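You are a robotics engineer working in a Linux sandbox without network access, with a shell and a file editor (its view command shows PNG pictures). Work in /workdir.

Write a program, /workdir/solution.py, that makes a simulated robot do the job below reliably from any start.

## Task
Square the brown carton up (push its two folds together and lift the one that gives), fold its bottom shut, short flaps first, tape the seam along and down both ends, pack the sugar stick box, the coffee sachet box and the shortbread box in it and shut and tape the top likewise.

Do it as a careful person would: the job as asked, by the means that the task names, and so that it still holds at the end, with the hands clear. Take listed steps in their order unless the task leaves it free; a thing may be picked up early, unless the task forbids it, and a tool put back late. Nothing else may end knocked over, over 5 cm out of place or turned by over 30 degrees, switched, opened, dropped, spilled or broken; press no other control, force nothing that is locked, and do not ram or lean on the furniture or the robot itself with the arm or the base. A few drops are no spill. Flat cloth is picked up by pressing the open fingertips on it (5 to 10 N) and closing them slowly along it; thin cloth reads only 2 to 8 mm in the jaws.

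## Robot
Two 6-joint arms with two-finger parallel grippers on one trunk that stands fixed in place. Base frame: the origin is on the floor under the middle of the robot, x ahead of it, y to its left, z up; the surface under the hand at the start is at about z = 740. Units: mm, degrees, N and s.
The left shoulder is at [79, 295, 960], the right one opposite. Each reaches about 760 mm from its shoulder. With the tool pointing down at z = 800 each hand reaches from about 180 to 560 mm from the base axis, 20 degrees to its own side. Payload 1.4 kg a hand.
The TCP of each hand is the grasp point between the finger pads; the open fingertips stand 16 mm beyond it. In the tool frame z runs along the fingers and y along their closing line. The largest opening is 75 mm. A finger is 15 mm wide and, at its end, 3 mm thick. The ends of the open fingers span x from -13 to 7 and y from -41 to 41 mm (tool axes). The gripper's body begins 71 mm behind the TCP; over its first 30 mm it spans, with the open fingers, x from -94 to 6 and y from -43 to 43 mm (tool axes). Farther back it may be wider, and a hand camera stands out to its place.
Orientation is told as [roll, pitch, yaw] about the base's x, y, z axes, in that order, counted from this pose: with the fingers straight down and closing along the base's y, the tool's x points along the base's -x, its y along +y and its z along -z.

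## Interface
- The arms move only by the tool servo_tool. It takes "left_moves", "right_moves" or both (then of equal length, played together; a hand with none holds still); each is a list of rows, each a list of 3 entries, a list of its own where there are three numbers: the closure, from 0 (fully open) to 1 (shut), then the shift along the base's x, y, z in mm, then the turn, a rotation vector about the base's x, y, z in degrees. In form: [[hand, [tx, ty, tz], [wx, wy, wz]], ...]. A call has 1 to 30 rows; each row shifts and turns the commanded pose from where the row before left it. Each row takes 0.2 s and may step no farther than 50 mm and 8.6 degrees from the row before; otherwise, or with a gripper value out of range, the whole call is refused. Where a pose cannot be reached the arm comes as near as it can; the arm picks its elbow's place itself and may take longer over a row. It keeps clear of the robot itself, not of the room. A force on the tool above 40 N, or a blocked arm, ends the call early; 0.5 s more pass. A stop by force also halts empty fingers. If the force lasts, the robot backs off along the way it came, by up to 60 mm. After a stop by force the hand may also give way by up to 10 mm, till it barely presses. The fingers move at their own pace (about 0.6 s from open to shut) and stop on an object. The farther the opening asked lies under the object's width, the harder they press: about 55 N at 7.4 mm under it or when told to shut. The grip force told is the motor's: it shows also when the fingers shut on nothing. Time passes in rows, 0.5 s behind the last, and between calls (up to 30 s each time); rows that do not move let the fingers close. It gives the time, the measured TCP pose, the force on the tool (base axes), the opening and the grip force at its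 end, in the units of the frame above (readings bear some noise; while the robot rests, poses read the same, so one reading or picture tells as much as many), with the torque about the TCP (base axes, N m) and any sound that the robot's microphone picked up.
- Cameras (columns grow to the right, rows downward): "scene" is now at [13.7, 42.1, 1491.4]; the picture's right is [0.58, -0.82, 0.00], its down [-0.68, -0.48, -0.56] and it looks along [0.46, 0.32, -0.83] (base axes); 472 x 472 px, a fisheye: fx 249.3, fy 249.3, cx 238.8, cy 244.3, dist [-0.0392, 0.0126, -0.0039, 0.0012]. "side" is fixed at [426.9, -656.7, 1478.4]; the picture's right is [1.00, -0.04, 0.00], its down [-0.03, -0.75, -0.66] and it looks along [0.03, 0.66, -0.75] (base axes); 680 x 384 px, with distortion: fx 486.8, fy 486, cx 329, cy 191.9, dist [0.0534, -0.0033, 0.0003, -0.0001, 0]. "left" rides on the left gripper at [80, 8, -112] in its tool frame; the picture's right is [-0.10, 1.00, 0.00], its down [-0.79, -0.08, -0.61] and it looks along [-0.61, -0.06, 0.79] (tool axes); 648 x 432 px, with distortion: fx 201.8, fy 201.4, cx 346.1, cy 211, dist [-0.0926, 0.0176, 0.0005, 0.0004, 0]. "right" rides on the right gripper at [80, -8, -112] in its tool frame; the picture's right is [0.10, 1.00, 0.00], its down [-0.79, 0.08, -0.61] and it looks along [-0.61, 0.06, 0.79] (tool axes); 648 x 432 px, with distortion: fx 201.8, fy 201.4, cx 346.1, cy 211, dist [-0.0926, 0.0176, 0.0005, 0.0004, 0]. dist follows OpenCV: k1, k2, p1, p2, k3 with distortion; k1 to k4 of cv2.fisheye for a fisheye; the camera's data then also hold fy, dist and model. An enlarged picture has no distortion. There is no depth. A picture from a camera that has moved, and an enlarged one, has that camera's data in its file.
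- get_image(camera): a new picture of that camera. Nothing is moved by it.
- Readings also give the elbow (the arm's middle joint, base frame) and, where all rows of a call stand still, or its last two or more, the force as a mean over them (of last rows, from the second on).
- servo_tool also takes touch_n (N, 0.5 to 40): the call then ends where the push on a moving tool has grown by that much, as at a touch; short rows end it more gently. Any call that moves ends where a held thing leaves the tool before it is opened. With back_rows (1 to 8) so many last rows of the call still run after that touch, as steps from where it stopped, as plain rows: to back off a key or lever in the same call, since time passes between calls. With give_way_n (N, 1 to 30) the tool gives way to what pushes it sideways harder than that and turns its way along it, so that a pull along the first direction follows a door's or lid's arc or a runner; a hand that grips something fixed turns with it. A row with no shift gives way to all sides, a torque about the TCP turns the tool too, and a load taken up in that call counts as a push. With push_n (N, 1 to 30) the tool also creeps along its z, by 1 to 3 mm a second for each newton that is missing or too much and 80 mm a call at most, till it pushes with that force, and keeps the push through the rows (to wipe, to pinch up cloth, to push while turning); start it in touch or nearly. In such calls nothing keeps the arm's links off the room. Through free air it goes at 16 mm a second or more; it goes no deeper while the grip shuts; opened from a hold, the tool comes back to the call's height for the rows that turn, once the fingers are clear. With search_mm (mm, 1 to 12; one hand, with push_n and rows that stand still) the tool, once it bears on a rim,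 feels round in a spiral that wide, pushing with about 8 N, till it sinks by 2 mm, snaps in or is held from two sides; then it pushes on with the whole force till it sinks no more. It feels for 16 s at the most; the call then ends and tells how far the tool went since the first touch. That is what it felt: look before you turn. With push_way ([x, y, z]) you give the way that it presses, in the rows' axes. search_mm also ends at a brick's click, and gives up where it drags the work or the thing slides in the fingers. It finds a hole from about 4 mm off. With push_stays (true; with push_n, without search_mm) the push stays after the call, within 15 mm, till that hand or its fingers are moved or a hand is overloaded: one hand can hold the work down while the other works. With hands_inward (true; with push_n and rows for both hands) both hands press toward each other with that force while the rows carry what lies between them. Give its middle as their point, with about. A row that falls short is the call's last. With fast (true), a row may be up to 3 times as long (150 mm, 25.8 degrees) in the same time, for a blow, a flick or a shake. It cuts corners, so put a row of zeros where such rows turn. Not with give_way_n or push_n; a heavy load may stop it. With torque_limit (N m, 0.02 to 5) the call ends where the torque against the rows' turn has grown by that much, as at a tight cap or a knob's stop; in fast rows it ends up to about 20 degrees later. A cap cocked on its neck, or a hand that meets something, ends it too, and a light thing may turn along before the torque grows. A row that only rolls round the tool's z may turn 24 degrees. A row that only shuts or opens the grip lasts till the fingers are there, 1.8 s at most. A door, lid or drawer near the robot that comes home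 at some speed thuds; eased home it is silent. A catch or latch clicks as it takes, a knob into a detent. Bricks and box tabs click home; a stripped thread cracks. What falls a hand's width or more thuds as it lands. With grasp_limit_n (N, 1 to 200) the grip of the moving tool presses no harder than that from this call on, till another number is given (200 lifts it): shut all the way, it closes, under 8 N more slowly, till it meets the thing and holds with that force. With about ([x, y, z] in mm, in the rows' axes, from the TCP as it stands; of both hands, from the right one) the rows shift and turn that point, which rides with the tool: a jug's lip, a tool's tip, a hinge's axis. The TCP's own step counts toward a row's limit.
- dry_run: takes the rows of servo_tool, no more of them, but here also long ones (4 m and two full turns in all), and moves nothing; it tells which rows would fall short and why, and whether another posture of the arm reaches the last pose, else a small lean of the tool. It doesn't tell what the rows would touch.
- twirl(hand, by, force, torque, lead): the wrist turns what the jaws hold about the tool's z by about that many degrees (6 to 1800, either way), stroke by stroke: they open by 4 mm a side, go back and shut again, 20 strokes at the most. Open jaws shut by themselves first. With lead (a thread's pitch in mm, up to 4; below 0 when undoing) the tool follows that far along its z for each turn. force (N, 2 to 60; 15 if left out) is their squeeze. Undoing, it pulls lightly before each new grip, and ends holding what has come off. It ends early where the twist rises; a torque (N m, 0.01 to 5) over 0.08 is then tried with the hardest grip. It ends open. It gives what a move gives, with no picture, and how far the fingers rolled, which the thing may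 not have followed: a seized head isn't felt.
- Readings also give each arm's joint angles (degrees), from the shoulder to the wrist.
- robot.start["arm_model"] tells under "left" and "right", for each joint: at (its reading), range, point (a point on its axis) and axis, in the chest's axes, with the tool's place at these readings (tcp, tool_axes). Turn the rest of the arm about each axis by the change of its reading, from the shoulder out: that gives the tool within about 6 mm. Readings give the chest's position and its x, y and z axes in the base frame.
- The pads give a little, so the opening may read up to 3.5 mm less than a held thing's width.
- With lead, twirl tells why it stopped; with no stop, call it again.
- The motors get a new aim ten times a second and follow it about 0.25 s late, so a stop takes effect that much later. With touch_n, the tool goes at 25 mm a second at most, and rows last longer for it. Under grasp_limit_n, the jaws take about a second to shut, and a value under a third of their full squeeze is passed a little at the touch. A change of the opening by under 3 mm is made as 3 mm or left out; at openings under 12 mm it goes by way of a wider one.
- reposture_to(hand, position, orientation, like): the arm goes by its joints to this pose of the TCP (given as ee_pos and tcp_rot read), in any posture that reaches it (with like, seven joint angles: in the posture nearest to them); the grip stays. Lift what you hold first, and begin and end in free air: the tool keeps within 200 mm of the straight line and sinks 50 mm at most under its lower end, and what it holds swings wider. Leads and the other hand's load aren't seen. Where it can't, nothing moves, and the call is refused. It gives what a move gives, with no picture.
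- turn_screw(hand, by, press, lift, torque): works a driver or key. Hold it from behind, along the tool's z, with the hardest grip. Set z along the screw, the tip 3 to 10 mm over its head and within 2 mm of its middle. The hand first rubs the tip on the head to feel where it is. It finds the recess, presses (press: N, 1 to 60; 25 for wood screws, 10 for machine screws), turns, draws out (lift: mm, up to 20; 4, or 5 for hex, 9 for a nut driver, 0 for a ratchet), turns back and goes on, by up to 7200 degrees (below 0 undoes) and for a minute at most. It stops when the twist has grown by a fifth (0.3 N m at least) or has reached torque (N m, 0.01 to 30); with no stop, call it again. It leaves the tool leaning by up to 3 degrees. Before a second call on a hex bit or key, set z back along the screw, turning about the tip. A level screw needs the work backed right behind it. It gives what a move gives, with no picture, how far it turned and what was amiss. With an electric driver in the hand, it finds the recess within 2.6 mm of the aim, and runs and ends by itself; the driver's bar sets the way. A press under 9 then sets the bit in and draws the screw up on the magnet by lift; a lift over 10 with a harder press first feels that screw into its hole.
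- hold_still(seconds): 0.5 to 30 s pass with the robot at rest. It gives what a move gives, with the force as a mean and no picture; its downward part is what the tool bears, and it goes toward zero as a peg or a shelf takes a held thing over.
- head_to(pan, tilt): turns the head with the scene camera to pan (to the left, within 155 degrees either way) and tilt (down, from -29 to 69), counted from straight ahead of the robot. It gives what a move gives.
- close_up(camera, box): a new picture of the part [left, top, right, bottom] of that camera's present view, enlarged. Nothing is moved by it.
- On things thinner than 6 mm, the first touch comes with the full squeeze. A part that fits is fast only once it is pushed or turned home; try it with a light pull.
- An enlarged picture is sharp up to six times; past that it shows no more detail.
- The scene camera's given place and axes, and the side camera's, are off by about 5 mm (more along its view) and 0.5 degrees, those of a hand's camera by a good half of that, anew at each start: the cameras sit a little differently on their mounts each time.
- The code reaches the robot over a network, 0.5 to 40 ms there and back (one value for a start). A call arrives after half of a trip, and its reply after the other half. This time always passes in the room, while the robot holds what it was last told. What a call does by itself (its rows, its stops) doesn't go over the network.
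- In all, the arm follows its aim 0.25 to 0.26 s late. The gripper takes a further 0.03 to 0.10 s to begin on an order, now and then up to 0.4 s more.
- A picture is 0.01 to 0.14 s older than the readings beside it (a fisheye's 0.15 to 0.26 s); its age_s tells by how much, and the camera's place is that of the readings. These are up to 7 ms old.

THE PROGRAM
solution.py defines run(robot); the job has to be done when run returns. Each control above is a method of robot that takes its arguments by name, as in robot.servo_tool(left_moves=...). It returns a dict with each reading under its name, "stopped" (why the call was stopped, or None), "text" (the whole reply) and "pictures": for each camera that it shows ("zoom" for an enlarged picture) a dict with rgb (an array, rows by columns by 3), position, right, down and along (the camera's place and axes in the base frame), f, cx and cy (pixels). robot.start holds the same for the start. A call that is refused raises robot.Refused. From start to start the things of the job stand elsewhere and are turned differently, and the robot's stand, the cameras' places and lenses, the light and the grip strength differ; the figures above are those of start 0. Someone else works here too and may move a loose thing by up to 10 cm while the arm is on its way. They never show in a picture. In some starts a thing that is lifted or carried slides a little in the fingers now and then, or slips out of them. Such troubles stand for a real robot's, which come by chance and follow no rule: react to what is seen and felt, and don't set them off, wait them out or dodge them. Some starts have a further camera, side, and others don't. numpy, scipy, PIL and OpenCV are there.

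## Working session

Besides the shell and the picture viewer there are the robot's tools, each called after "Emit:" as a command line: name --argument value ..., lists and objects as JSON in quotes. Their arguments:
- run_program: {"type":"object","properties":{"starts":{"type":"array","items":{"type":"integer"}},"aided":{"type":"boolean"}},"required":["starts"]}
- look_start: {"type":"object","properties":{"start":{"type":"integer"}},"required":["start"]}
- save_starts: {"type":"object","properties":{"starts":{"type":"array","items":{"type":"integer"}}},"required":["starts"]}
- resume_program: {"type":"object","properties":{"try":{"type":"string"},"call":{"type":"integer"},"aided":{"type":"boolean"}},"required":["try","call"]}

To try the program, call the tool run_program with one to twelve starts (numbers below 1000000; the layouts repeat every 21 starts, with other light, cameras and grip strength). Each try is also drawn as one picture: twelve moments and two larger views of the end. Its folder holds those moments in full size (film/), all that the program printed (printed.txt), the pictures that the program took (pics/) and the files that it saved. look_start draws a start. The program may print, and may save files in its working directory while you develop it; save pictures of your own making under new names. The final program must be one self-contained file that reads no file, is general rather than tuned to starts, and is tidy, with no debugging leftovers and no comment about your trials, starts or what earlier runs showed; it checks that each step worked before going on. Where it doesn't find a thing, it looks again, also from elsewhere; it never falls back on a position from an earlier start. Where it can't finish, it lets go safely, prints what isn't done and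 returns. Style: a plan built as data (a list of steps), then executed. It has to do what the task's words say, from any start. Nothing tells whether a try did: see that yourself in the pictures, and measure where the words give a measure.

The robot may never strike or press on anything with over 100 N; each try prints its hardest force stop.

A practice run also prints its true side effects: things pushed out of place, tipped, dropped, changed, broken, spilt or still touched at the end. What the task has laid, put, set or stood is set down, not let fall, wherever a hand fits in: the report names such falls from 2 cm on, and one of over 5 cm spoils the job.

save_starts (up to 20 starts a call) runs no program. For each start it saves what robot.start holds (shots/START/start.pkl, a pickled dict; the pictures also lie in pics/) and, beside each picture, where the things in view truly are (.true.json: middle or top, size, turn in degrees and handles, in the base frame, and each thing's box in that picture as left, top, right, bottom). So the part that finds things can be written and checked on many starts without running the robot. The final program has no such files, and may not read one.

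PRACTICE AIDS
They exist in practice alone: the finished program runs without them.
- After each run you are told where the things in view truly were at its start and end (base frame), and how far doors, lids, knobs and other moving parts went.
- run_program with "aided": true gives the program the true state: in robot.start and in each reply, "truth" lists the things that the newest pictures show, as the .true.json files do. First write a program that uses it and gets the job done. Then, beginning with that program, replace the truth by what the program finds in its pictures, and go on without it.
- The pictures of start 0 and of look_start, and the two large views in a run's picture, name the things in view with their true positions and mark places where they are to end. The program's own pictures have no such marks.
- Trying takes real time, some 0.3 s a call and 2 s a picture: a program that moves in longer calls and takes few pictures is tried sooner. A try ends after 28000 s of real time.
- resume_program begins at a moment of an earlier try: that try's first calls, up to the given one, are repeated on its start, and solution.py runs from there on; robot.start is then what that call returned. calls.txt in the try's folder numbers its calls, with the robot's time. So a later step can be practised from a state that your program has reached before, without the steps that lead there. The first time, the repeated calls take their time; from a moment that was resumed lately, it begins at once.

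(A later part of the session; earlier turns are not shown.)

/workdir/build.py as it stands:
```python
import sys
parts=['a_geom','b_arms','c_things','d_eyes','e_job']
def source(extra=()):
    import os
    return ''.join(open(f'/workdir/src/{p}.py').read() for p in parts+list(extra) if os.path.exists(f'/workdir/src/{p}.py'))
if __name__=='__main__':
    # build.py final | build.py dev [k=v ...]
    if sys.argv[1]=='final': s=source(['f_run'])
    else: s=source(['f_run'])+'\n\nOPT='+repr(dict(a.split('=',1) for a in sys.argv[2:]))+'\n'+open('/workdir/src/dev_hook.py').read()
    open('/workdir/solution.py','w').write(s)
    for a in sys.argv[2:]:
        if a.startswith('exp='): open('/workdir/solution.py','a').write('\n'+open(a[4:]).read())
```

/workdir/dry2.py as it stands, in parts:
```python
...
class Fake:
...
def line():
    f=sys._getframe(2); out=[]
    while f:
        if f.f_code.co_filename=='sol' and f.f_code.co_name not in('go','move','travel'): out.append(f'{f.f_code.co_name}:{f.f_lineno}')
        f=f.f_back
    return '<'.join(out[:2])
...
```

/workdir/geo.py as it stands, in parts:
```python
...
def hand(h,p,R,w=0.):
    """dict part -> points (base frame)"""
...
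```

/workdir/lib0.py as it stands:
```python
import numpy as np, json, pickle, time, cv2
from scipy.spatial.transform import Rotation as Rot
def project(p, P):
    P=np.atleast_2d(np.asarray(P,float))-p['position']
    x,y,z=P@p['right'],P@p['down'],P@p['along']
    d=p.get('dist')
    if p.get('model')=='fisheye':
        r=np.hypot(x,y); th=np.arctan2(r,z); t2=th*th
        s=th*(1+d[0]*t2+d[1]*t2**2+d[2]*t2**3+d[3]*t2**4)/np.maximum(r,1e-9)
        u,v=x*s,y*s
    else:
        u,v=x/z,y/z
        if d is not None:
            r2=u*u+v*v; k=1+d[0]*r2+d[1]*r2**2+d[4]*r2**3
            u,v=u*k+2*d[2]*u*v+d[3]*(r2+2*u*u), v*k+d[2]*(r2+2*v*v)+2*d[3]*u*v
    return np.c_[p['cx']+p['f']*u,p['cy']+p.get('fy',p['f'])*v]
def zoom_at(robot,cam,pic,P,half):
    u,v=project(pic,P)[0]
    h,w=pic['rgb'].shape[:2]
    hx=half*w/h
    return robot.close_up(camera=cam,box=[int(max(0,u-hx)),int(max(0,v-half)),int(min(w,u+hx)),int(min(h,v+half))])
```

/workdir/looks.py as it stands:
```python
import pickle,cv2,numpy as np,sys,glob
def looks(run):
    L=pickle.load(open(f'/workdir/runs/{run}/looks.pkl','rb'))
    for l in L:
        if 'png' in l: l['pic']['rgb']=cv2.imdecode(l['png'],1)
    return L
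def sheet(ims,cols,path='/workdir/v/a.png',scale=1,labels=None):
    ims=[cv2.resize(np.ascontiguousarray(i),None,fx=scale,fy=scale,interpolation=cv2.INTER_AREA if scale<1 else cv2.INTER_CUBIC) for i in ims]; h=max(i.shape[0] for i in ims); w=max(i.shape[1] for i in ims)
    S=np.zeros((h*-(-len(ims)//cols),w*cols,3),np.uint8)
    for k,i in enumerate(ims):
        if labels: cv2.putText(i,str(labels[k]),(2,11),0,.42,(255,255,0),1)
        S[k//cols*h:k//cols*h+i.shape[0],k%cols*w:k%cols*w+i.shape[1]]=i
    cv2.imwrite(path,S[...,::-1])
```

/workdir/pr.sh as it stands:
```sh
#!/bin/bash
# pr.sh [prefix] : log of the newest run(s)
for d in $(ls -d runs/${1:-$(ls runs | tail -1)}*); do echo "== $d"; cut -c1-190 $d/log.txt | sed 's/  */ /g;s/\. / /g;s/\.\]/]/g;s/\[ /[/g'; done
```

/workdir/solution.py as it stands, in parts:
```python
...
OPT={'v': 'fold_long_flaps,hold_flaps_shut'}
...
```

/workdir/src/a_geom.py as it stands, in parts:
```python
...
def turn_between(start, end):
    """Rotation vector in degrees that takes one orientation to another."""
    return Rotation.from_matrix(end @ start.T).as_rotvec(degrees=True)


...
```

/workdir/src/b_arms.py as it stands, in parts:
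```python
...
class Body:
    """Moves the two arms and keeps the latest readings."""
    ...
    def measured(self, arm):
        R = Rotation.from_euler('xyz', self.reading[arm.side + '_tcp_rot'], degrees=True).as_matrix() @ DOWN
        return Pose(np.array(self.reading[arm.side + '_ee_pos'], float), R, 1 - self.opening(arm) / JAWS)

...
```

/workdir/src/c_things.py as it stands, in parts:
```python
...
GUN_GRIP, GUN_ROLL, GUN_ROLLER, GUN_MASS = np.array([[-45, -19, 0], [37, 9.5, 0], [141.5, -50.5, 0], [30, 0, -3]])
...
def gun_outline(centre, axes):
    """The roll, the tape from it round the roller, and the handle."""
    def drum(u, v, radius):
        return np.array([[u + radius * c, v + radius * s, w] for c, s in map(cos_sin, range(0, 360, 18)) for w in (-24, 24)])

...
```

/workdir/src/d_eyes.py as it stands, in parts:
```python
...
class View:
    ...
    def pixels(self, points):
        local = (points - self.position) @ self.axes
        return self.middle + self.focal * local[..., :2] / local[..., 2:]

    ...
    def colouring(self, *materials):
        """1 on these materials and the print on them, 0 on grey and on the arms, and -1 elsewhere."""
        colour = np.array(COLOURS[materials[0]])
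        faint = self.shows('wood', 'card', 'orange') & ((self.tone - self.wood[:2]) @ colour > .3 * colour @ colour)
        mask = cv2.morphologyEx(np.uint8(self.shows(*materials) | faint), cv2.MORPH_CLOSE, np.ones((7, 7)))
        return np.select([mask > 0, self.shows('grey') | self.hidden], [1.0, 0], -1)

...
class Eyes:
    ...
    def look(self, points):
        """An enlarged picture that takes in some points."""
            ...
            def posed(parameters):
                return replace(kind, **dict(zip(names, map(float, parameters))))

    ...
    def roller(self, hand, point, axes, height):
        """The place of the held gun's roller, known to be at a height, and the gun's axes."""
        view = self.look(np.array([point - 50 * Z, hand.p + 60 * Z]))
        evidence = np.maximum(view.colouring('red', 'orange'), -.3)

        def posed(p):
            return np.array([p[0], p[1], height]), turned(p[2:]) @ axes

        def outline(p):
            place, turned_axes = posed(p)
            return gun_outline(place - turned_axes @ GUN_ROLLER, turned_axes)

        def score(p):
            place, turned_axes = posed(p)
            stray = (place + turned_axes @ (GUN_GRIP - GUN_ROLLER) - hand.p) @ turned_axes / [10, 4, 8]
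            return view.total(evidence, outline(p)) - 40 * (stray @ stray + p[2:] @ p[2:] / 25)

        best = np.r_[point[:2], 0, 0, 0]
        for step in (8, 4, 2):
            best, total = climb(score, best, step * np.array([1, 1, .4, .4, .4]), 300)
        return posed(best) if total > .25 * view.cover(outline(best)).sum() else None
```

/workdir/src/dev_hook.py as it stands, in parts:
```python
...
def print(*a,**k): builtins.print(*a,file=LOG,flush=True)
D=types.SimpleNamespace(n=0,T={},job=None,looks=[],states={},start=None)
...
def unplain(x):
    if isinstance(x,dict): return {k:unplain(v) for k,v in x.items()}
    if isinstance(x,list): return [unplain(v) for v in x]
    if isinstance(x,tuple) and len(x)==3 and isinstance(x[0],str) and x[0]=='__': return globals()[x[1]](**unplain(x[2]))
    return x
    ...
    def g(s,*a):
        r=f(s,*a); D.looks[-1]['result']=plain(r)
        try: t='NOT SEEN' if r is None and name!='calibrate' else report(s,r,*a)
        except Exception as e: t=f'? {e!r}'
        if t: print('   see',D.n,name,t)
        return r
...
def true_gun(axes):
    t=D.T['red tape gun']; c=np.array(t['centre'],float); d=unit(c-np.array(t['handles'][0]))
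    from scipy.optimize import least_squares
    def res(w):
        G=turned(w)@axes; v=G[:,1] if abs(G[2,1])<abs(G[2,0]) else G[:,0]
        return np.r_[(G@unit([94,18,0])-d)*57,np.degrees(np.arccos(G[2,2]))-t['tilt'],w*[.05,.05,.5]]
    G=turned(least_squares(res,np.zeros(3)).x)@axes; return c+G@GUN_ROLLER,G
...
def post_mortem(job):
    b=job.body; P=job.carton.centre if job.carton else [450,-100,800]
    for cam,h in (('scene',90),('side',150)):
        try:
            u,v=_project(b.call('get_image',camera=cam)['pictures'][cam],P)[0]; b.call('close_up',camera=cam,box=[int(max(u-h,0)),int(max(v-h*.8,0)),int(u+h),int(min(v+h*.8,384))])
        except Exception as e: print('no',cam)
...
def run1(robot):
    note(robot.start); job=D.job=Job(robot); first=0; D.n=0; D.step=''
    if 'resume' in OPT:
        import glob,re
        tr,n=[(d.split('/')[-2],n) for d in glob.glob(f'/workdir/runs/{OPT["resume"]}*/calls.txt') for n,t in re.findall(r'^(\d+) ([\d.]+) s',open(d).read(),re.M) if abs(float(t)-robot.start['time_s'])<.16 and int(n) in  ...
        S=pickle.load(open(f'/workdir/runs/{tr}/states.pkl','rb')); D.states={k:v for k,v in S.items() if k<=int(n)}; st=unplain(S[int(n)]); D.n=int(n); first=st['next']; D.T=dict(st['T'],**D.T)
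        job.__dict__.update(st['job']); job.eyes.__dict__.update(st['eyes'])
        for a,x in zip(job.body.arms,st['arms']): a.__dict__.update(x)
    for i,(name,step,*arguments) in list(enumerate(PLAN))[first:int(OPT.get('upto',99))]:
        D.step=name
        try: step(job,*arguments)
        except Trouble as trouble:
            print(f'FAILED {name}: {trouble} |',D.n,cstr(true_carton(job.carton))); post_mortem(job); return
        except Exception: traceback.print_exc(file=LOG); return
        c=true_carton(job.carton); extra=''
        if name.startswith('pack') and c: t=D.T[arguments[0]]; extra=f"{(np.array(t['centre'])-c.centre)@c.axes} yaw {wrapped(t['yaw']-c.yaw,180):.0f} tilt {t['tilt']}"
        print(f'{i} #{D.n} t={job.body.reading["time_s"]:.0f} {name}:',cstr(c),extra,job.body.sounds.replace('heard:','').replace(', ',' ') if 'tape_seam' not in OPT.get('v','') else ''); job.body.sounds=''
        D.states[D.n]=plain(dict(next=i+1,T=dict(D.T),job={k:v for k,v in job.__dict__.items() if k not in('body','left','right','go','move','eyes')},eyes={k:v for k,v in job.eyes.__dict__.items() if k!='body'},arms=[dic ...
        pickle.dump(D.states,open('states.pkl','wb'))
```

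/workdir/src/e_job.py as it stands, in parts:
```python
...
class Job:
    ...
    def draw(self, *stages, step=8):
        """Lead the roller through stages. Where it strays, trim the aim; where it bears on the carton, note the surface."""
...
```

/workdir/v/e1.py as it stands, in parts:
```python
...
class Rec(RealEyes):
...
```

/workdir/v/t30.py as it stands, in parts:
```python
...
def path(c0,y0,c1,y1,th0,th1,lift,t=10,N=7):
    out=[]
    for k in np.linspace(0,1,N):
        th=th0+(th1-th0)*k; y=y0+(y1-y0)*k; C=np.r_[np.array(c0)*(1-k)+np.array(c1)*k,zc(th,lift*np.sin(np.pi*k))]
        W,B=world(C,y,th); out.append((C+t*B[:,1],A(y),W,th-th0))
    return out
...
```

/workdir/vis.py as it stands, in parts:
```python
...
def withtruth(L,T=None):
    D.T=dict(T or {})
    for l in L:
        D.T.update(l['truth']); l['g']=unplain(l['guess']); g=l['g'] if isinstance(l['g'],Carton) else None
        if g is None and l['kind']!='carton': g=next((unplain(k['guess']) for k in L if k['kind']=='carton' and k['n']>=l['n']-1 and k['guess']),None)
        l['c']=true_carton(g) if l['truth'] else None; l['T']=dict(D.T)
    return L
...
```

View /workdir/v/a.png

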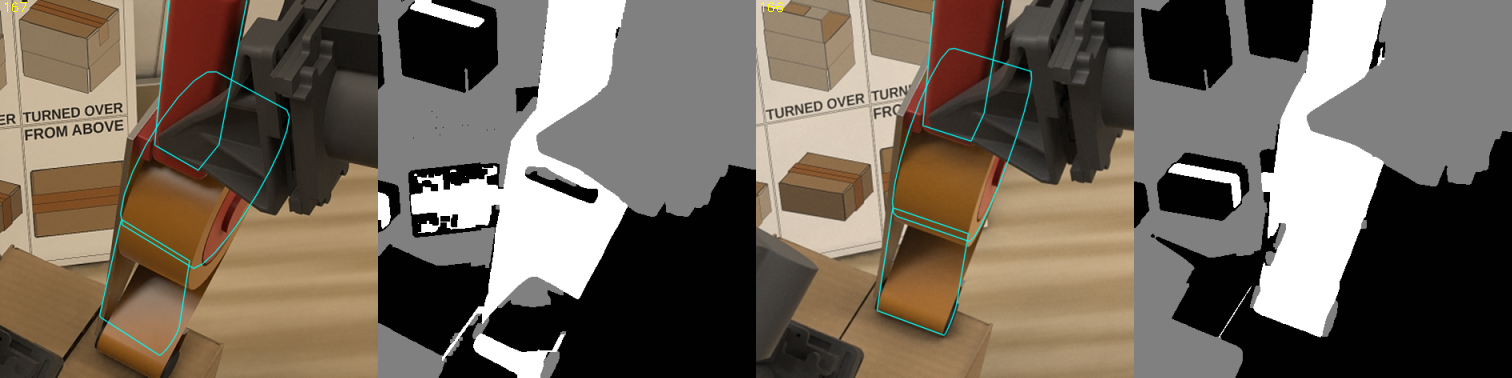

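```bash
cd /workdir && cat > v/r1.py <<'EOF'
import sys; sys.path.insert(0,'/workdir'); sys.path.insert(0,'/workdir/v')
from e1 import *
import glob
ims=[]
for r in sys.argv[1].split(','):
  for d in sorted(glob.glob(f'/workdir/runs/{r}*/looks.pkl')):
    L=withtruth(looks(d.split('/')[-2])); b=Body(Fake()); e=Rec(b); e.views=[]
    for i,l in enumerate(L):
        if l['kind']!='roller': continue
        e.queue=L[i:]; g=l['g']; b.reading=l['reading']; e.mount,e.wood=l['mount'],l['wood']; D.T=l['T']; P,G=true_gun(g[1]); r=e.roller(b.measured(b.right),*g)
        c=[x for x in L[:i] if x['kind']=='carton'][-1]; A=c['c'].axes; s=unplain(c['result']); ce=(s.centre-c['c'].centre)@A
        print(d.split('/')[-2],l['n'],'read-true',(g[0]-P)@A,'err',(r[0]-P)@A,turn_between(G,r[1])@A,'carton err',ce[:2])
        if len(sys.argv)>2: ims+=[draw(l['pic']['rgb'],e.v,gun_outline(P-G@GUN_ROLLER,G)),draw(l['pic']['rgb'],e.v,gun_outline(r[0]-r[1]@GUN_ROLLER,r[1]))][:int(sys.argv[2])][-1:]
if ims: sheet(ims,4,scale=.8)
EOF
python3 v/r1.py 111,109_start0,109_start3,109_start6 1
```

```text
111_start0 169 read-true [  3.5 -18.3  -7.9] err [-1.6 -0.5  0.4] [-0.9  1.1  0.9] carton err [-0.1  1.1]
111_start0 375 read-true [  3.7 -16.   -6. ] err [-1.4 -1.2  0.2] [-1.3  1.6  2.3] carton err [-2.  -0.2]
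111_start1 166 read-true [ -5.7 -12.   -7. ] err [-2.1 -4.   0.2] [-1.9  1.5  2.1] carton err [-1.2 -0.1]
111_start2 167 read-true [17.7 -5.5 -0.2] err [16.3  8.3  0.3] [ 1.6 -3.9 -5.2] carton err [-2.1  0.7]
109_start0 154 read-true [  4.8 -18.1  -5.7] err [-0.1 -1.  -0.7] [-1.7  2.4  1.5] carton err [0.6 1.5]
109_start3 181 read-true [  8.1 -23.8 -13.5] err [ 1.   1.5 -1.1] [-1.1  2.5 -0.9] carton err [0.8 1.3]
109_start6 160 read-true [ -0.8 -20.7   0.5] err [ 1.1 -2.3 -0.5] [-1.9  1.1  3. ] carton err [1.2 2.5]
```

View /workdir/v/a.png

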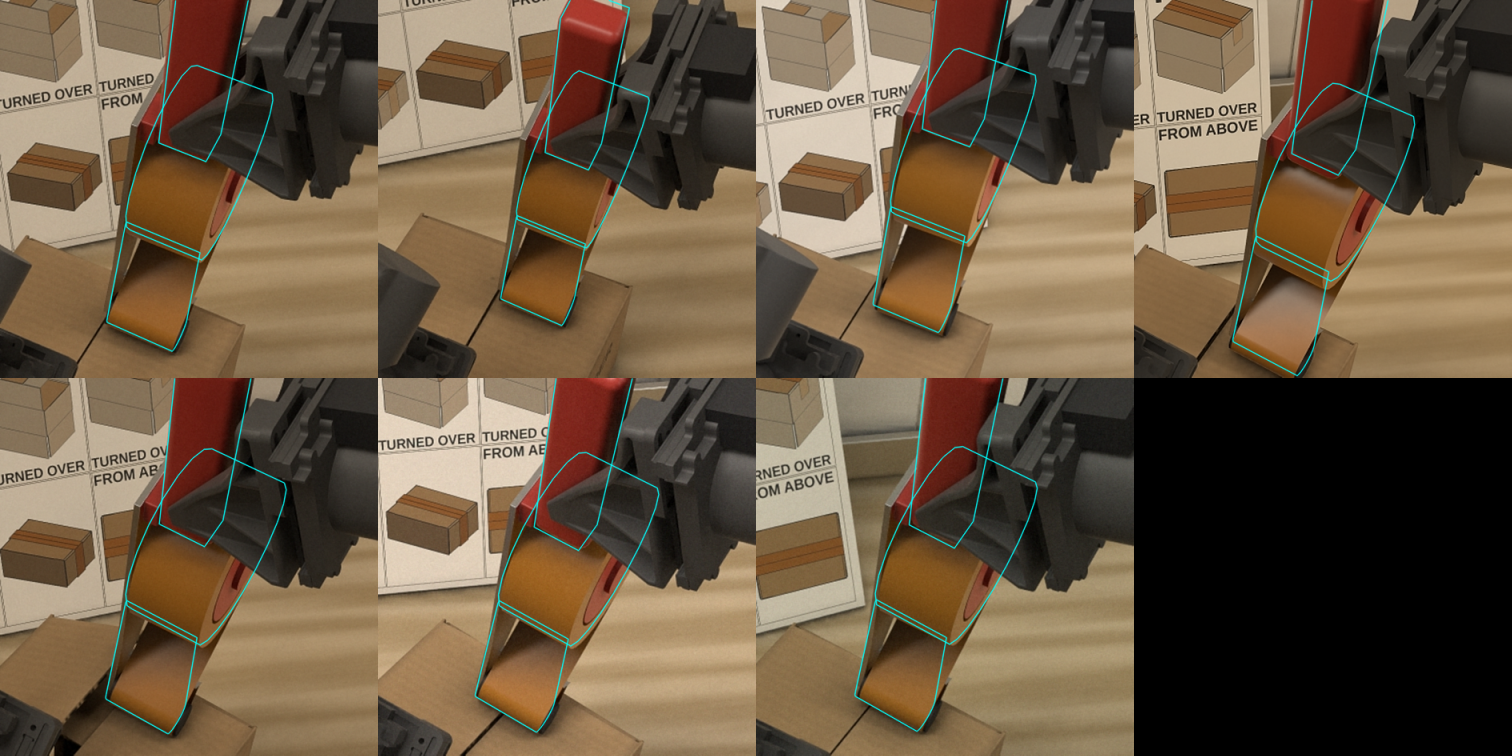

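```bash
cd /workdir && cp src/d_eyes.py /tmp/d.py && for w in -.1 0; do sed "s/np.maximum(view.colouring('red', 'orange'), -.3)/np.maximum(view.colouring('red', 'orange'), $w)/" /tmp/d.py > src/d_eyes.py; python3 v/r1.py 111,109_start0,109_start3,109_start6 | cut -d' ' -f1,2,3- | sed 's/read-true.*err \[\(.*\)carton.*/\1/'; done; cp /tmp/d.py src/d_eyes.py
```

```text
111_start0 169 -1.6 -0.1  0.4] [-1.2  2.5  0.5] 
111_start0 375 -1.9 -0.7  0.2] [-1.   2.  -0.3] 
111_start1 166 -2.  -4.   0.2] [-2.   1.9  1.7] 
111_start2 167 -19.8   2.3   0.3] [-1.1  6.9 -4.3] 
109_start0 154 -11.3  -3.9  -0.7] [-2.1  4.8 -0.5] 
109_start3 181  0.2  1.4 -1.1] [-1.3  3.2 -1.3] 
109_start6 160 -8.7 -6.3 -0.5] [-2.7  2.9  3. ] 
111_start0 169 -6.7 -1.8  0.4] [-1.2  3.1 -1.7] 
111_start0 375 -3.9 -1.4  0.2] [-1.1  2.6 -0.8] 
111_start1 166 -9.6 -6.5  0.2] [-2.4  2.8  2.1] 
111_start2 167 -18.    2.5   0.3] [-0.8  5.7 -5. ] 
109_start0 154 -15.8  -3.6  -0.7] [-2.1  6.2 -2.5] 
109_start3 181 -5.4  0.5 -1.1] [-0.9  3.7 -3.1] 
109_start6 160 -16.1  -8.1  -0.5] [-3.2  5.   2.6] 
```

```bash
cd /workdir && python3 - <<'EOF'
p='/workdir/src/d_eyes.py'; s=open(p).read()
old=s[s.index("        view = self.look(np.array([point - 50 * Z"):s.index('        def posed(p):\n            return np.array([p[0]')]
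new='''        view = self.look(np.array([point - 80 * Z, hand.p + 50 * Z]))
        stroke = np.zeros((201, 201), np.uint8)
        half = np.subtract(*view.pixels(np.array([point, point + 40 * Z]))).astype(int)
        cv2.line(stroke, 100 - half, 100 + half, 1)
        # closing along the gun bridges the gleam on the tape
        evidence = cv2.morphologyEx(np.maximum(view.colouring('red', 'orange'), -.6), cv2.MORPH_CLOSE, stroke, borderValue=-1)

'''
s=s.replace(old,new)
open(p,'w').write(s)
EOF
cp src/d_eyes.py /tmp/d.py; for w in -.3 -.6 -1; do sed "s/'orange'), -.6)/'orange'), $w)/;s/, borderValue=-1//" /tmp/d.py > src/d_eyes.py; python3 v/r1.py 111,109_start0,109_start2,109_start3,109_start6 | cut -d' ' -f1,2,3- | sed 's/read-true.*err \[\(.*\)carton.*/\1/'; done
```

```text
111_start0 169 -24.2  -7.9   0.4] [-3.   7.   3.7] 
111_start0 375 -1.4 -0.8  0.2] [-0.9  1.1  0.9] 
111_start1 166 -2.2 -4.7  0.2] [-2.3  1.7  1.4] 
111_start2 167 -33.3   6.9   0.3] [ 0.   9.7 -5.3] 
109_start0 154 -25.4 -15.7  -0.7] [-5.8  8.9  7.1] 
109_start2 155 -31.7 -10.8   0.2] [-4.3  8.7  2.1] 
109_start3 181 -25.  -14.3  -1.1] [-5.5  9.1  4.6] 
109_start6 160 -26.1 -16.   -0.5] [-5.8  7.9  8.5] 
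111_start0 169 -16.4  -6.5   0.4] [-2.9  5.5  3.6] 
111_start0 375 -1.3 -1.2  0.2] [-1.2  1.   1.7] 
111_start1 166 -1.9 -4.4  0.2] [-2.   1.1  1.7] 
111_start2 167 -28.3  -0.4   0.3] [-1.5  7.9 -0.4] 
109_start0 154 -19.3 -14.   -0.7] [-4.8  6.   6.9] 
109_start2 155 -27.9 -14.2   0.2] [-5.1  8.   4.8] 
109_start3 181 -21.6 -14.   -1.1] [-5.5  8.1  5.6] 
109_start6 160 -23.5 -15.   -0.5] [-5.3  6.8  8.7] 
111_start0 169 -3.3 -1.9  0.4] [-1.8  3.   1.6] 
111_start0 375 -1.2 -1.1  0.2] [-1.2  1.2  2. ] 
111_start1 166 -2.  -4.3  0.2] [-2.1  1.7  1.9] 
111_start2 167 -23.9  -9.3   0.3] [-3.7  7.2  4.9] 
109_start0 154 -18.6 -13.7  -0.7] [-4.7  5.7  7.2] 
109_start2 155 -23.9 -15.    0.2] [-5.5  7.4  5.7] 
109_start3 181 -21.6 -14.3  -1.1] [-5.6  8.1  6.1] 
109_start6 160 -21.8 -15.1  -0.5] [-5.4  6.1  9. ] 
```

```bash
cd /workdir && python3 - <<'EOF'
s=open('/tmp/d.py').read()
s=s.replace("""        evidence = cv2.morphologyEx(np.maximum(view.colouring('red', 'orange'), -.6), cv2.MORPH_CLOSE, stroke, borderValue=-1)
""","""        framed = np.pad(view.colouring('red', 'orange'), 100, constant_values=-1)
        evidence = np.maximum(cv2.morphologyEx(framed, cv2.MORPH_CLOSE, stroke)[100:-100, 100:-100], -.6)
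""")
open('/tmp/d.py','w').write(s)
EOF
for w in -.3 -.6 -1; do sed "s/:-100\], -.6)/:-100], $w)/" /tmp/d.py > src/d_eyes.py; python3 v/r1.py 111,109_start0,109_start2,109_start3,109_start6 | cut -d' ' -f1,2,3- | sed 's/read-true.*err \[\(.*\)carton.*/\1/'; done; cp /tmp/d.py src/d_eyes.py
```

```text
111_start0 169 -1.6 -1.   0.4] [-1.5  2.3  1. ] 
111_start0 375 -1.3 -1.3  0.2] [-1.4  1.6  1. ] 
111_start1 166 -2.2 -4.7  0.2] [-2.3  1.7  1.4] 
111_start2 167 -7.7  2.8  0.3] [-0.3  2.4 -2. ] 
109_start0 154 -1.8 -5.8 -0.7] [-2.9  1.8  3.3] 
109_start2 155 -6.9 -6.4  0.2] [-3.3  2.4  1.4] 
109_start3 181 -4.5 -5.8 -1.1] [-3.   3.3  2. ] 
109_start6 160 -0.6 -5.6 -0.5] [-2.7  0.5  4. ] 
111_start0 169 -1.7 -1.5  0.4] [-1.5  2.1  1.4] 
111_start0 375 -1.2 -1.6  0.2] [-1.7  1.7  1.2] 
111_start1 166 -1.9 -4.4  0.2] [-2.   1.1  1.7] 
111_start2 167 -6.7 -3.1  0.3] [-2.   1.9  2. ] 
109_start0 154 -0.3 -5.  -0.7] [-2.6  1.1  3.4] 
109_start2 155 -6.6 -6.3  0.2] [-2.7  1.4  2.3] 
109_start3 181 -0.3 -3.6 -1.1] [-2.8  3.   1.1] 
109_start6 160  0.7 -4.9 -0.5] [-2.1 -0.6  4.1] 
111_start0 169 -1.4 -1.4  0.4] [-1.6  2.2  1.5] 
111_start0 375 -1.1 -1.8  0.2] [-1.7  1.4  1.9] 
111_start1 166 -2.  -4.3  0.2] [-2.1  1.7  1.9] 
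111_start2 167 -6.4 -3.   0.3] [-2.  2.  2.] 
109_start0 154  0.  -4.7 -0.7] [-2.6  1.5  3.2] 
109_start2 155 -6.2 -6.3  0.2] [-3.   1.7  2.9] 
109_start3 181  1.  -3.  -1.1] [-1.2 -0.2  2. ] 
109_start6 160  0.9 -5.  -0.5] [-2.4 -0.3  4.4] 
```

```bash
cd /workdir && sed -i "s/np.maximum(cv2.morphologyEx(framed, cv2.MORPH_CLOSE, stroke)\[100:-100, 100:-100\], -.6)/cv2.morphologyEx(framed, cv2.MORPH_CLOSE, stroke)[100:-100, 100:-100]/" src/d_eyes.py; cp src/c_things.py /tmp/c.py; for w in "-24, 28" "-24, 31" "-25, 26"; do sed "s/for w in (-24, 24)/for w in ($w)/" /tmp/c.py > src/c_things.py; echo $w; python3 v/r1.py 111,109_start0,109_start2,109_start3,109_start6 | cut -d' ' -f1,2,3- | sed 's/.*read-true.*err \[\(.*\)carton.*/\1/' | tr '\n' '|' | tr -s ' '; echo; done; cp /tmp/c.py src/c_things.py
```

```text
-24, 28
-1.3 2.5 0.4] [-0.3 0.4 2.9] |-0.5 0.6 0.2] [-1.4 1.9 4.8] |-1.7 -2.7 0.2] [-2. 1.4 4.2] |-5.9 0.2 0.3] [-1.1 1.7 3.3] |-0. -1.1 -0.7] [-1.1 -0.2 4.7] |-6.5 -2.1 0.2] [-1.4 0.9 3.9] | 0.8 -0.2 -1.1] [-1. 0.2 3.3] | 0.6 -3.1 -0.5] [-2.1 -0.2 6.9] |
-24, 31
-1.1 4.3 0.4] [ 0.1 -0.1 4.2] |0. 2.9 0.2] [-0.8 -0. 7.4] |-1.5 1.2 0.2] [-0.8 0.2 4.7] |-5.9 3.2 0.3] [-0.6 2. 4.2] | 0.5 0.9 -0.7] [-1.2 0.8 5.8] |-6.4 0.3 0.2] [-1.6 2.2 4.7] | 0.4 1.4 -1.1] [-0.9 0.4 4.7] | 0.4 -0.9 -0.5] [-1.6 -0.7 8.5] |
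-25, 26
-0.9 -0.5 0.4] [-1.1 0.9 2.9] |-0.8 -1.8 0.2] [-1.8 1.2 5.4] |-1.8 -4.2 0.2] [-2. 0.6 3.8] |-6.2 -2.2 0.3] [-1.4 1.1 3.3] | 0.5 -4.2 -0.7] [-2.4 0.9 4.9] |-6.3 -4.6 0.2] [-2.5 1.7 3.5] | 0.1 -2.4 -1.1] [-2.3 2.3 2.5] | 0.9 -4.9 -0.5] [-2.3 -0.6 6.3] |
```

```bash
cd /workdir && sed -i "s/for w in (-24, 24)/for w in (-24, 28)/" src/c_things.py && sed -i "s|stray @ stray + p\[2:\] @ p\[2:\] / 25)|stray @ stray + ((p[2:] / [5, 5, 2]) ** 2).sum())|" src/d_eyes.py && python3 v/r1.py 111,109_start0,109_start2,109_start3,109_start6 | cut -d' ' -f1,2,3- | sed 's/.*read-true.*err \[\(.*\)carton.*/\1/' | tr '\n' '|' | tr -s ' '; cat > v/l1.py <<'EOF'
"""l1.py RUN:n:n,RUN:n  show recorded looks (first look at or after n)"""
import sys; sys.path.insert(0,'/workdir')
from vis import *
I=[];B=[]
for r in sys.argv[1].split(','):
    r,*ns=r.split(':'); L=looks(r)
    for n in ns:
        l=next(l for l in L if l['n']>=int(n)); I.append(l['pic']['rgb']); B.append(f"{r[-2:]}:{l['n']}")
sheet(I,min(len(I),4),scale=float(sys.argv[2]) if len(sys.argv)>2 else .8,labels=B)
EOF
python3 v/l1.py 111_start0:200:407,111_start1:197,111_start2:201; ls runs/111_start0/ runs/111_start0/film
```

```text
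-1.3 2.4 0.4] [-0.4 0.9 2.5] |-1.1 0.7 0.2] [-1.3 2.4 3.1] |-1.9 -0.3 0.2] [-1. 0.8 2.6] |-6. 0.4 0.3] [-1.2 2.1 3.1] | 0.4 -0.6 -0.7] [-1. -0. 3.9] |-6.5 -2.5 0.2] [-1.9 1.8 3.7] | 0.7 0.2 -1.1] [-1.1 0.9 2.6] | 1.1 -2.2 -0.5] [-1.6 -0.5 4.9] |runs/111_start0/:
calls.txt
film
film.png
log.txt
looks.pkl
pics
printed.txt
solution.py
states.pkl

runs/111_start0/film:
00_0s.png
01_27s.png
02_65s.png
03_111s.png
04_145s.png
05_225s.png
06_289s.png
07_412s.png
08_519s.png
09_644s.png
10_898s.png
11_977s.png
```

View /workdir/v/a.png

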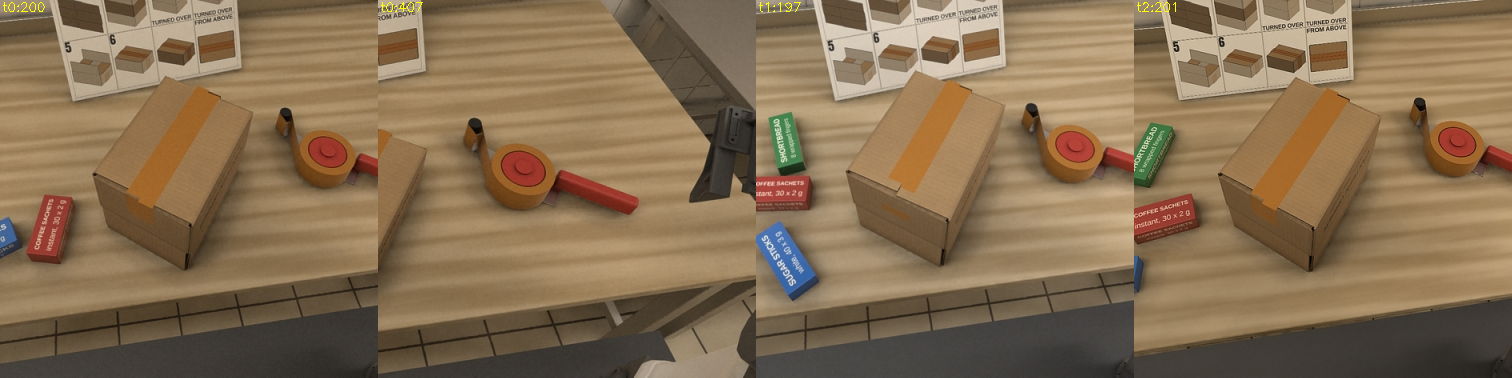

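```bash
cd /workdir && python3 - <<'EOF'
p='/workdir/src/dev_hook.py'; s=open(p).read()
s=s.replace("[first:int(OPT.get('upto',99))]:","[first:min(int(OPT.get('upto',99)),first+int(OPT.get('steps',99)))]:")
s=s.replace("""        pickle.dump(D.states,open('states.pkl','wb'))""","""        pickle.dump(D.states,open('states.pkl','wb'))
    if 'steps' in OPT: post_mortem(job)""")
open(p,'w').write(s)
EOF
python3 build.py dev v=tape_seam look=1 resume=111 steps=1; cat pm.py
```

```text
"""post-mortem zooms of runs -> v/a.png"""
import sys,glob,cv2; from looks import sheet
ims=[]
for r in sys.argv[1:]:
    fs=sorted(glob.glob(f'runs/{r}/pics/*_zoom.png')); ims+=[cv2.imread(f)[...,::-1] for f in fs[-2:]]
ims=[cv2.resize(i,None,fx=400/i.shape[0],fy=400/i.shape[0]) for i in ims]
import numpy as np
rows=[np.hstack(ims[k:k+2]) for k in range(0,len(ims),2)]; sheet(rows,min(2,len(rows)),scale=.85 if len(rows)>1 else 1.2)
```

Emit:
resume_program --try "111_start0" --call 376 --aided true

```text
start 0: the program ran to its end; ended at 940 s after 50 calls; force stops 0; side effects: order gun is still touched; picture: runs/112_start0/film.png
truly, at the start (base frame, mm): brown carton middle [418.0, -45.0, 742.0], turned -94.0 degrees; sugar stick box middle [376.0, 278.0, 758.0], turned -68.0 degrees; brown carton inside top [373.0, -42.0, 828.0], turned -94.0 degrees; coffee sachet box middle [395.0, 153.0, 760.0], turned -14.0 degrees; shortbread box middle [524.0, 367.0, 757.0], turned -8.0 degrees; brown carton left bottom flap middle [330.0, -4.0, 749.0], turned to 0.0 degrees (shut 90.0, open 0.0); brown carton front bottom flap middle [324.0, -39.0, 742.0], turned to 0.0 degrees (shut 90.0, open 0.0); brown carton left wall middle [420.0, -10.0, 749.0], turned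 to 2.0 degrees (shut 90.0, open 0.0); brown carton back bottom flap middle [313.0, -208.0, 752.0], turned to 0.0 degrees (shut 90.0, open 0.0); brown carton right bottom flap middle [315.0, -244.0, 745.0], turned to -0.0 degrees (shut 90.0, open 0.0); brown carton back wall middle [407.0, -214.0, 752.0], turned to 178.0 degrees (shut 90.0, open 0.0); brown carton left top flap middle [510.0, -15.0, 749.0], turned to 0.0 degrees (shut 90.0, open 0.0); brown carton right wall middle [405.0, -249.0, 745.0], turned to 2.0 degrees (shut 90.0, open 0.0); brown carton front top flap middle [511.0, -51.0, 742.0], turned to 0.0 degrees (shut 90.0, open 0.0); brown carton back top flap middle [500.0, -220.0, 752.0], turned to 0.0 degrees (shut 90.0, open 0.0); brown carton right top flap middle [494.0, -255.0, 745.0], turned to -0.0 degrees (shut 90.0, open 0.0)
truly, at the end (base frame, mm): brown carton middle [489.0, -5.0, 792.0], turned -35.0 degrees; sugar stick box middle [491.0, -61.0, 765.0], turned -34.0 degrees; brown carton inside top [439.0, -76.0, 748.0], turned -35.0 degrees; coffee sachet box middle [448.0, -114.0, 766.0], turned -36.0 degrees; shortbread box middle [455.0, -114.0, 804.0], turned -33.0 degrees; red tape gun middle [267.0, 37.0, 925.0], turned -35.0 degrees; brown carton left wall middle [342.0, -8.0, 792.0], turned to 87.8 degrees (shut 90.0, open 0.0); brown carton left top flap middle [378.0, -31.0, 835.0], turned to 95.0 degrees (shut 90.0, open 0.0); brown carton left bottom flap middle [378.0, -31.0, 745.0], turned to 89.7 degrees (shut 90.0, open 0.0); brown carton front top flap middle [464.0, -40.0, 843.0], turned to 90.1 degrees (shut 90.0, open 0.0); brown carton back top flap middle [419.0, -115.0, 843.0], turned to 90.1 degrees (shut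 90.0, open 0.0); brown carton back wall middle [395.0, -151.0, 792.0], turned to 92.2 degrees (shut 90.0, open 0.0); brown carton front bottom flap middle [464.0, -40.0, 742.0], turned to 90.0 degrees (shut 90.0, open 0.0); brown carton back bottom flap middle [419.0, -115.0, 742.0], turned to 90.0 degrees (shut 90.0, open 0.0); brown carton right top flap middle [506.0, -124.0, 839.0], turned to 89.9 degrees (shut 90.0, open 0.0); brown carton right wall middle [542.0, -147.0, 792.0], turned to 87.8 degrees (shut 90.0, open 0.0)
truly, parts that move: brown carton left bottom flap turns from 90 (shut) to 0 (open) degrees: 0 at the start, 0 to 153.7 on the way, 89.7 at the end; brown carton front bottom flap turns from 90 (shut) to 0 (open) degrees: 0 at the start, -3.1 to 90.4 on the way, 90 at the end; brown carton left wall turns from 90 (shut) to 0 (open) degrees: 2 at the start, 2 to 135 on the way, 87.8 at the end; brown carton back bottom flap turns from 90 (shut) to 0 (open) degrees: 0 at the start, -4.1 to 90.3 on the way, 90 at the end; brown carton right bottom flap turns from 90 (shut) to 0 (open) degrees: -0 at the start, -0 to 97 on the way, 89.7 at the end; brown carton back wall turns from 90 (shut) to 0 (open) degrees: 178 at the start, 45 to 178 on the way, 92.2 at the end; brown carton left top flap turns from 90 (shut) to 0 (open) degrees: 0 at the start, 0 to 155.7 on the way, 95 at the end; brown carton right wall turns from 90 (shut) to 0 (open) degrees: 2 at the start, 2 to 135 on the way, 87.8 at the end
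| 23 #421 t=940 tape the top: (442,-78) yaw -35 l95 r90 f90 b9 | stops 0
```

Emit:
resume_program --try "111_start1" --call 167 --aided true

```text
start 1: the program ran to its end; ended at 444 s after 50 calls; force stops 0; side effects: order gun is still touched; picture: runs/113_start1/film.png
truly, at the start (base frame, mm): brown carton middle [471.0, -60.0, 742.0], turned -88.0 degrees; sugar stick box middle [330.0, 179.0, 758.0], turned 31.0 degrees; brown carton inside top [427.0, -62.0, 828.0], turned -88.0 degrees; coffee sachet box middle [462.0, 197.0, 760.0], turned -97.0 degrees; shortbread box middle [582.0, 190.0, 757.0], turned 12.0 degrees; brown carton left bottom flap middle [380.0, -29.0, 749.0], turned to 0.0 degrees (shut 90.0, open 0.0); brown carton front bottom flap middle [377.0, -64.0, 742.0], turned to 0.0 degrees (shut 90.0, open 0.0); brown carton back bottom flap middle [384.0, -234.0, 752.0], turned to 0.0 degrees (shut 90.0, open 0.0); brown carton left wall middle [470.0, -25.0, 749.0], turned to 2.0 degrees (shut 90.0, open 0.0); brown carton right bottom flap middle [390.0, -269.0, 745.0], turned to -0.0 degrees (shut 90.0, open 0.0); brown carton back wall middle [478.0, -230.0, 752.0], turned to 178.0 degrees (shut 90.0, open 0.0); brown carton left top flap middle [559.0, -21.0, 749.0], turned to 0.0 degrees (shut 90.0, open 0.0); brown carton right wall middle [480.0, -265.0, 745.0], turned to 2.0 degrees (shut 90.0, open 0.0); brown carton front top flap middle [565.0, -56.0, 742.0], turned to 0.0 degrees (shut 90.0, open 0.0); brown carton back top flap middle [572.0, -226.0, 752.0], turned to 0.0 degrees (shut 90.0, open 0.0); brown carton right top flap middle [570.0, -261.0, 745.0], turned to -0.0 degrees (shut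 90.0, open 0.0)
truly, at the end (base frame, mm): brown carton middle [386.0, -157.0, 876.0], turned -33.0 degrees; sugar stick box middle [330.0, 179.0, 758.0], turned 31.0 degrees; brown carton inside top [434.0, -85.0, 921.0], turned -33.0 degrees; coffee sachet box middle [462.0, 197.0, 760.0], turned -97.0 degrees; shortbread box middle [582.0, 190.0, 757.0], turned 12.0 degrees; red tape gun middle [268.0, 33.0, 1008.0], turned -36.0 degrees; brown carton left wall middle [335.0, -20.0, 876.0], turned to 87.7 degrees (shut 90.0, open 0.0); brown carton left bottom flap middle [370.0, -45.0, 922.0], turned to 91.1 degrees (shut 90.0, open 0.0); brown carton front bottom flap middle [410.0, -121.0, 927.0], turned to 90.2 degrees (shut 90.0, open 0.0); brown carton back bottom flap middle [464.0, -52.0, 927.0], turned to 90.2 degrees (shut 90.0, open 0.0); brown carton left top flap middle [335.0, -20.0, 787.0], turned to 0.2 degrees (shut 90.0, open 0.0); brown carton back wall middle [487.0, -16.0, 876.0], turned to 92.3 degrees (shut 90.0, open 0.0); brown carton right bottom flap middle [503.0, -129.0, 923.0], turned to 89.9 degrees (shut 90.0, open 0.0); brown carton front top flap middle [387.0, -157.0, 783.0], turned to 1.3 degrees (shut 90.0, open 0.0); brown carton back top flap middle [487.0, -16.0, 783.0], turned to 0.3 degrees (shut 90.0, open 0.0); brown carton right wall middle [539.0, -154.0, 876.0], turned to 87.7 degrees (shut 90.0, open 0.0)
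truly, parts that move: brown carton left bottom flap turns from 90 (shut) to 0 (open) degrees: 0 at the start, 0 to 149.7 on the way, 91.1 at the end; brown carton front bottom flap turns from 90 (shut) to 0 (open) degrees: 0 at the start, -1.9 to 90.3 on the way, 90.2 at the end; brown carton back bottom flap turns from 90 (shut) to 0 (open) degrees: 0 at the start, -1.4 to 90.3 on the way, 90.2 at the end; brown carton left wall turns from 90 (shut) to 0 (open) degrees: 2 at the start, 2 to 135 on the way, 87.7 at the end; brown carton right bottom flap turns from 90 (shut) to 0 (open) degrees: -0 at the start, -0 to 93.4 on the way, 89.9 at the end; brown carton back wall turns from 90 (shut) to 0 (open) degrees: 178 at the start, 45 to 178 on the way, 92.3 at the end; brown carton left top flap turns from 90 (shut) to 0 (open) degrees: 0 at the start, 0 to 0.2 on the way, 0.2 at the end; brown carton right wall turns from 90 (shut) to 0 (open) degrees: 2 at the start, 2 to 135 on the way, 87.7 at the end
| 11 #212 t=444 tape the bottom: (436,-86) yaw -33 l91 r90 f90 | stops 0
```

```bash
cd /workdir && (./pr.sh 112; ./pr.sh 113) | sed 's/ l9[0-9] r9[0-9] f[89][0-9] b[89][0-9]//;s/ yaw//;s/np.float64//g' | cut -c1-150; sed -i 's/fs\[-2:\]/fs[-3:-1]/' pm.py; python3 pm.py 112_start0 113_start1
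```

```text
== runs/112_start0
resumed 111_start0 376
 377 draw (442,-77) -35 er[-4 0 -9] rol[141 -3 -53] true[142 -12 -56] turn[-0 -1 0] 
 379 draw (442,-77) -35 er[-4 0 1] rol[149 2 -39] true[151 -7 -43] turn[-0 -2 -0] 
 381 draw (442,-77) -35 er[-4 0 0] rol[146 0 -44] true[147 -9 -47] turn[-0 -1 -0] 
 383 draw (442,-77) -35 er[-4 3 -5] rip rol[130 4 -51] true[136 -6 -56] turn[-0 -2 -0] 
 385 draw (442,-77) -35 er[-1 3 -9] snap, rip rol[130 3 -25] true[136 -6 -31] turn[-0 -2 -0] 
 387 tape_seam (442,-77) -35 er[-24 20 -11] rip rol[79 -5 38] true[81 -12 34] turn[-0 -2 -1] 
 389 draw (442,-78) -35 er[-5 -1 -10] rol[90 -8 20] true[92 -9 17] turn[1 -2 -1] 
 391 draw (442,-78) -35 er[-7 -0 -8] rol[92 -0 26] true[96 -3 24] turn[1 -2 -1] 
 393 draw (442,-78) -35 er[-6 -0 -9] rol[95 1 10] true[99 -0 11] turn[1 -2 -1] 
 395 draw (442,-78) -35 er[-6 3 -8] rol[101 5 10] true[105 6 11] turn[2 -3 -1] 
 397 draw (442,-78) -35 er[-1 -1 -9] rip rol[49 1 10] true[54 1 11] turn[2 -2 -2] 
 399 tape_seam (442,-77) -35 el[-3 2 3] 
 400 draw (442,-77) -35 er[-1 -0 -8] rip, rip, rip rol[-40 -1 10] true[-33 -0 11] turn[2 -3 -1] 
 402 draw (442,-77) -35 er[-2 -5 -11] rip, rip rol[-115 -6 10] true[-108 -1 10] turn[3 -3 -1] 
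 404 draw (442,-77) -35 er[-4 1 -4] rol[-160 6 23] true[-153 12 22] turn[3 -3 -1] 
 406 draw (442,-77) -35 er[-4 3 -6] rol[-156 1 18] true[-149 8 18] turn[3 -3 -1] 
 408 draw (442,-78) -35 er[-3 1 -2] rol[-153 -1 -13] true[-144 6 -12] turn[3 -3 -0] 
 410 draw (442,-78) -35 er[-3 0 -3] rip rol[-140 -2 -15] true[-136 5 -16] turn[3 -3 -0] 
 412 draw (442,-78) -35 er[-4 2 1] rip rol[-140 3 -31] true[-136 11 -30] turn[3 -3 0] 
 414 draw (442,-78) -35 er[-3 3 -0] rip rol[-141 2 -54] true[-137 10 -52] turn[3 -3 -0] 
 416 tape_seam (442,-78) -35 er[-4 5 -2] snap, rip, snap rol[-142 -0 -54] true[-138 5 -58] turn[2 -2 -1] 
 418 draw (442,-78) -35 er[-2 -1 -5] rol[-167 -8 -57] true[-160 -3 -63] turn[2 -3 -1] 
 420 tape_seam (442,-78) -35 el[3 -7 -1] 
23 #421 t=940 tape the top: (442,-78) -35 
== runs/113_start1
resumed 111_start1 167
 168 draw (438,-88) -36 er[0 -0 -9] rol[145 -0 -53] true[146 -6 -56] turn[-0 -1 -0] 
 170 draw (438,-88) -36 er[-1 -2 -6] rol[149 -0 -46] true[149 -6 -48] turn[-0 -1 -0] 
 172 draw (438,-88) -36 er[-1 2 -8] rip rol[129 3 -46] true[136 -5 -51] turn[-0 -2 -0] 
 174 draw (438,-88) -36 er[2 1 -11] rip rol[129 4 -24] true[134 -5 -30] turn[-1 -2 -0] 
 176 tape_seam (438,-88) -36 er[-18 21 -3] rip rol[82 -1 45] true[83 -6 36] turn[-0 -2 -0] 
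 178 draw (438,-88) -36 er[-2 -1 -11] rol[87 -8 20] true[92 -10 13] turn[0 -1 -0] 
 180 draw (438,-88) -36 er[-4 -1 -8] rol[92 -2 26] true[99 -1 20] turn[1 -2 -1] 
 182 draw (438,-88) -36 er[-1 -0 -7] rol[97 4 14] true[102 6 11] turn[1 -2 -1] 
 184 draw (438,-88) -36 er[-3 3 -9] rol[99 3 14] true[103 7 11] turn[2 -2 -1] 
 186 draw (438,-88) -36 er[4 -2 -10] rip rol[49 -1 13] true[55 1 10] turn[1 -2 -1] 
 188 tape_seam (430,-83) -35 el[-3 5 -3] 
 189 draw (430,-84) -35 er[2 -1 -10] rip, rip, rip rol[-32 -0 13] true[-24 5 10] turn[1 -3 -1] 
 191 draw (430,-84) -35 er[2 -4 -12] rip, rip rol[-109 -1 11] true[-101 6 10] turn[2 -3 -0] 
 193 draw (430,-84) -35 er[1 -2 -9] rol[-149 7 21] true[-142 18 18] turn[3 -3 0] 
 195 draw (430,-84) -35 er[1 2 -8] rol[-150 7 20] true[-142 18 19] turn[3 -3 0] 
 197 draw (430,-84) -35 er[0 1 -8] rol[-148 3 20] true[-142 13 16] turn[2 -2 -0] 
 199 draw (430,-84) -35 er[1 -1 -5] rol[-146 2 -13] true[-138 11 -13] turn[2 -3 0] 
 201 draw (436,-86) -33 er[1 0 -6] rol[-140 6 -14] true[-134 16 -15] turn[2 -3 0] 
 203 draw (436,-86) -33 er[0 -0 -0] rol[-140 7 -27] true[-136 17 -29] turn[2 -2 0] 
 205 draw (436,-86) -33 er[1 0 -0] rol[-140 7 -50] true[-134 18 -50] turn[3 -3 -0] 
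 207 tape_seam (436,-86) -33 er[-0 0 -4] snap rol[-141 3 -55] true[-138 10 -61] turn[2 -2 -0] 
 209 draw (436,-86) -33 er[2 -4 -9] rol[-166 -1 -60] true[-159 5 -65] turn[2 -2 -0] 
 211 tape_seam (436,-86) -33 el[1 -1 -0] 
11 #212 t=444 tape the bottom: (436,-86) -33 
```

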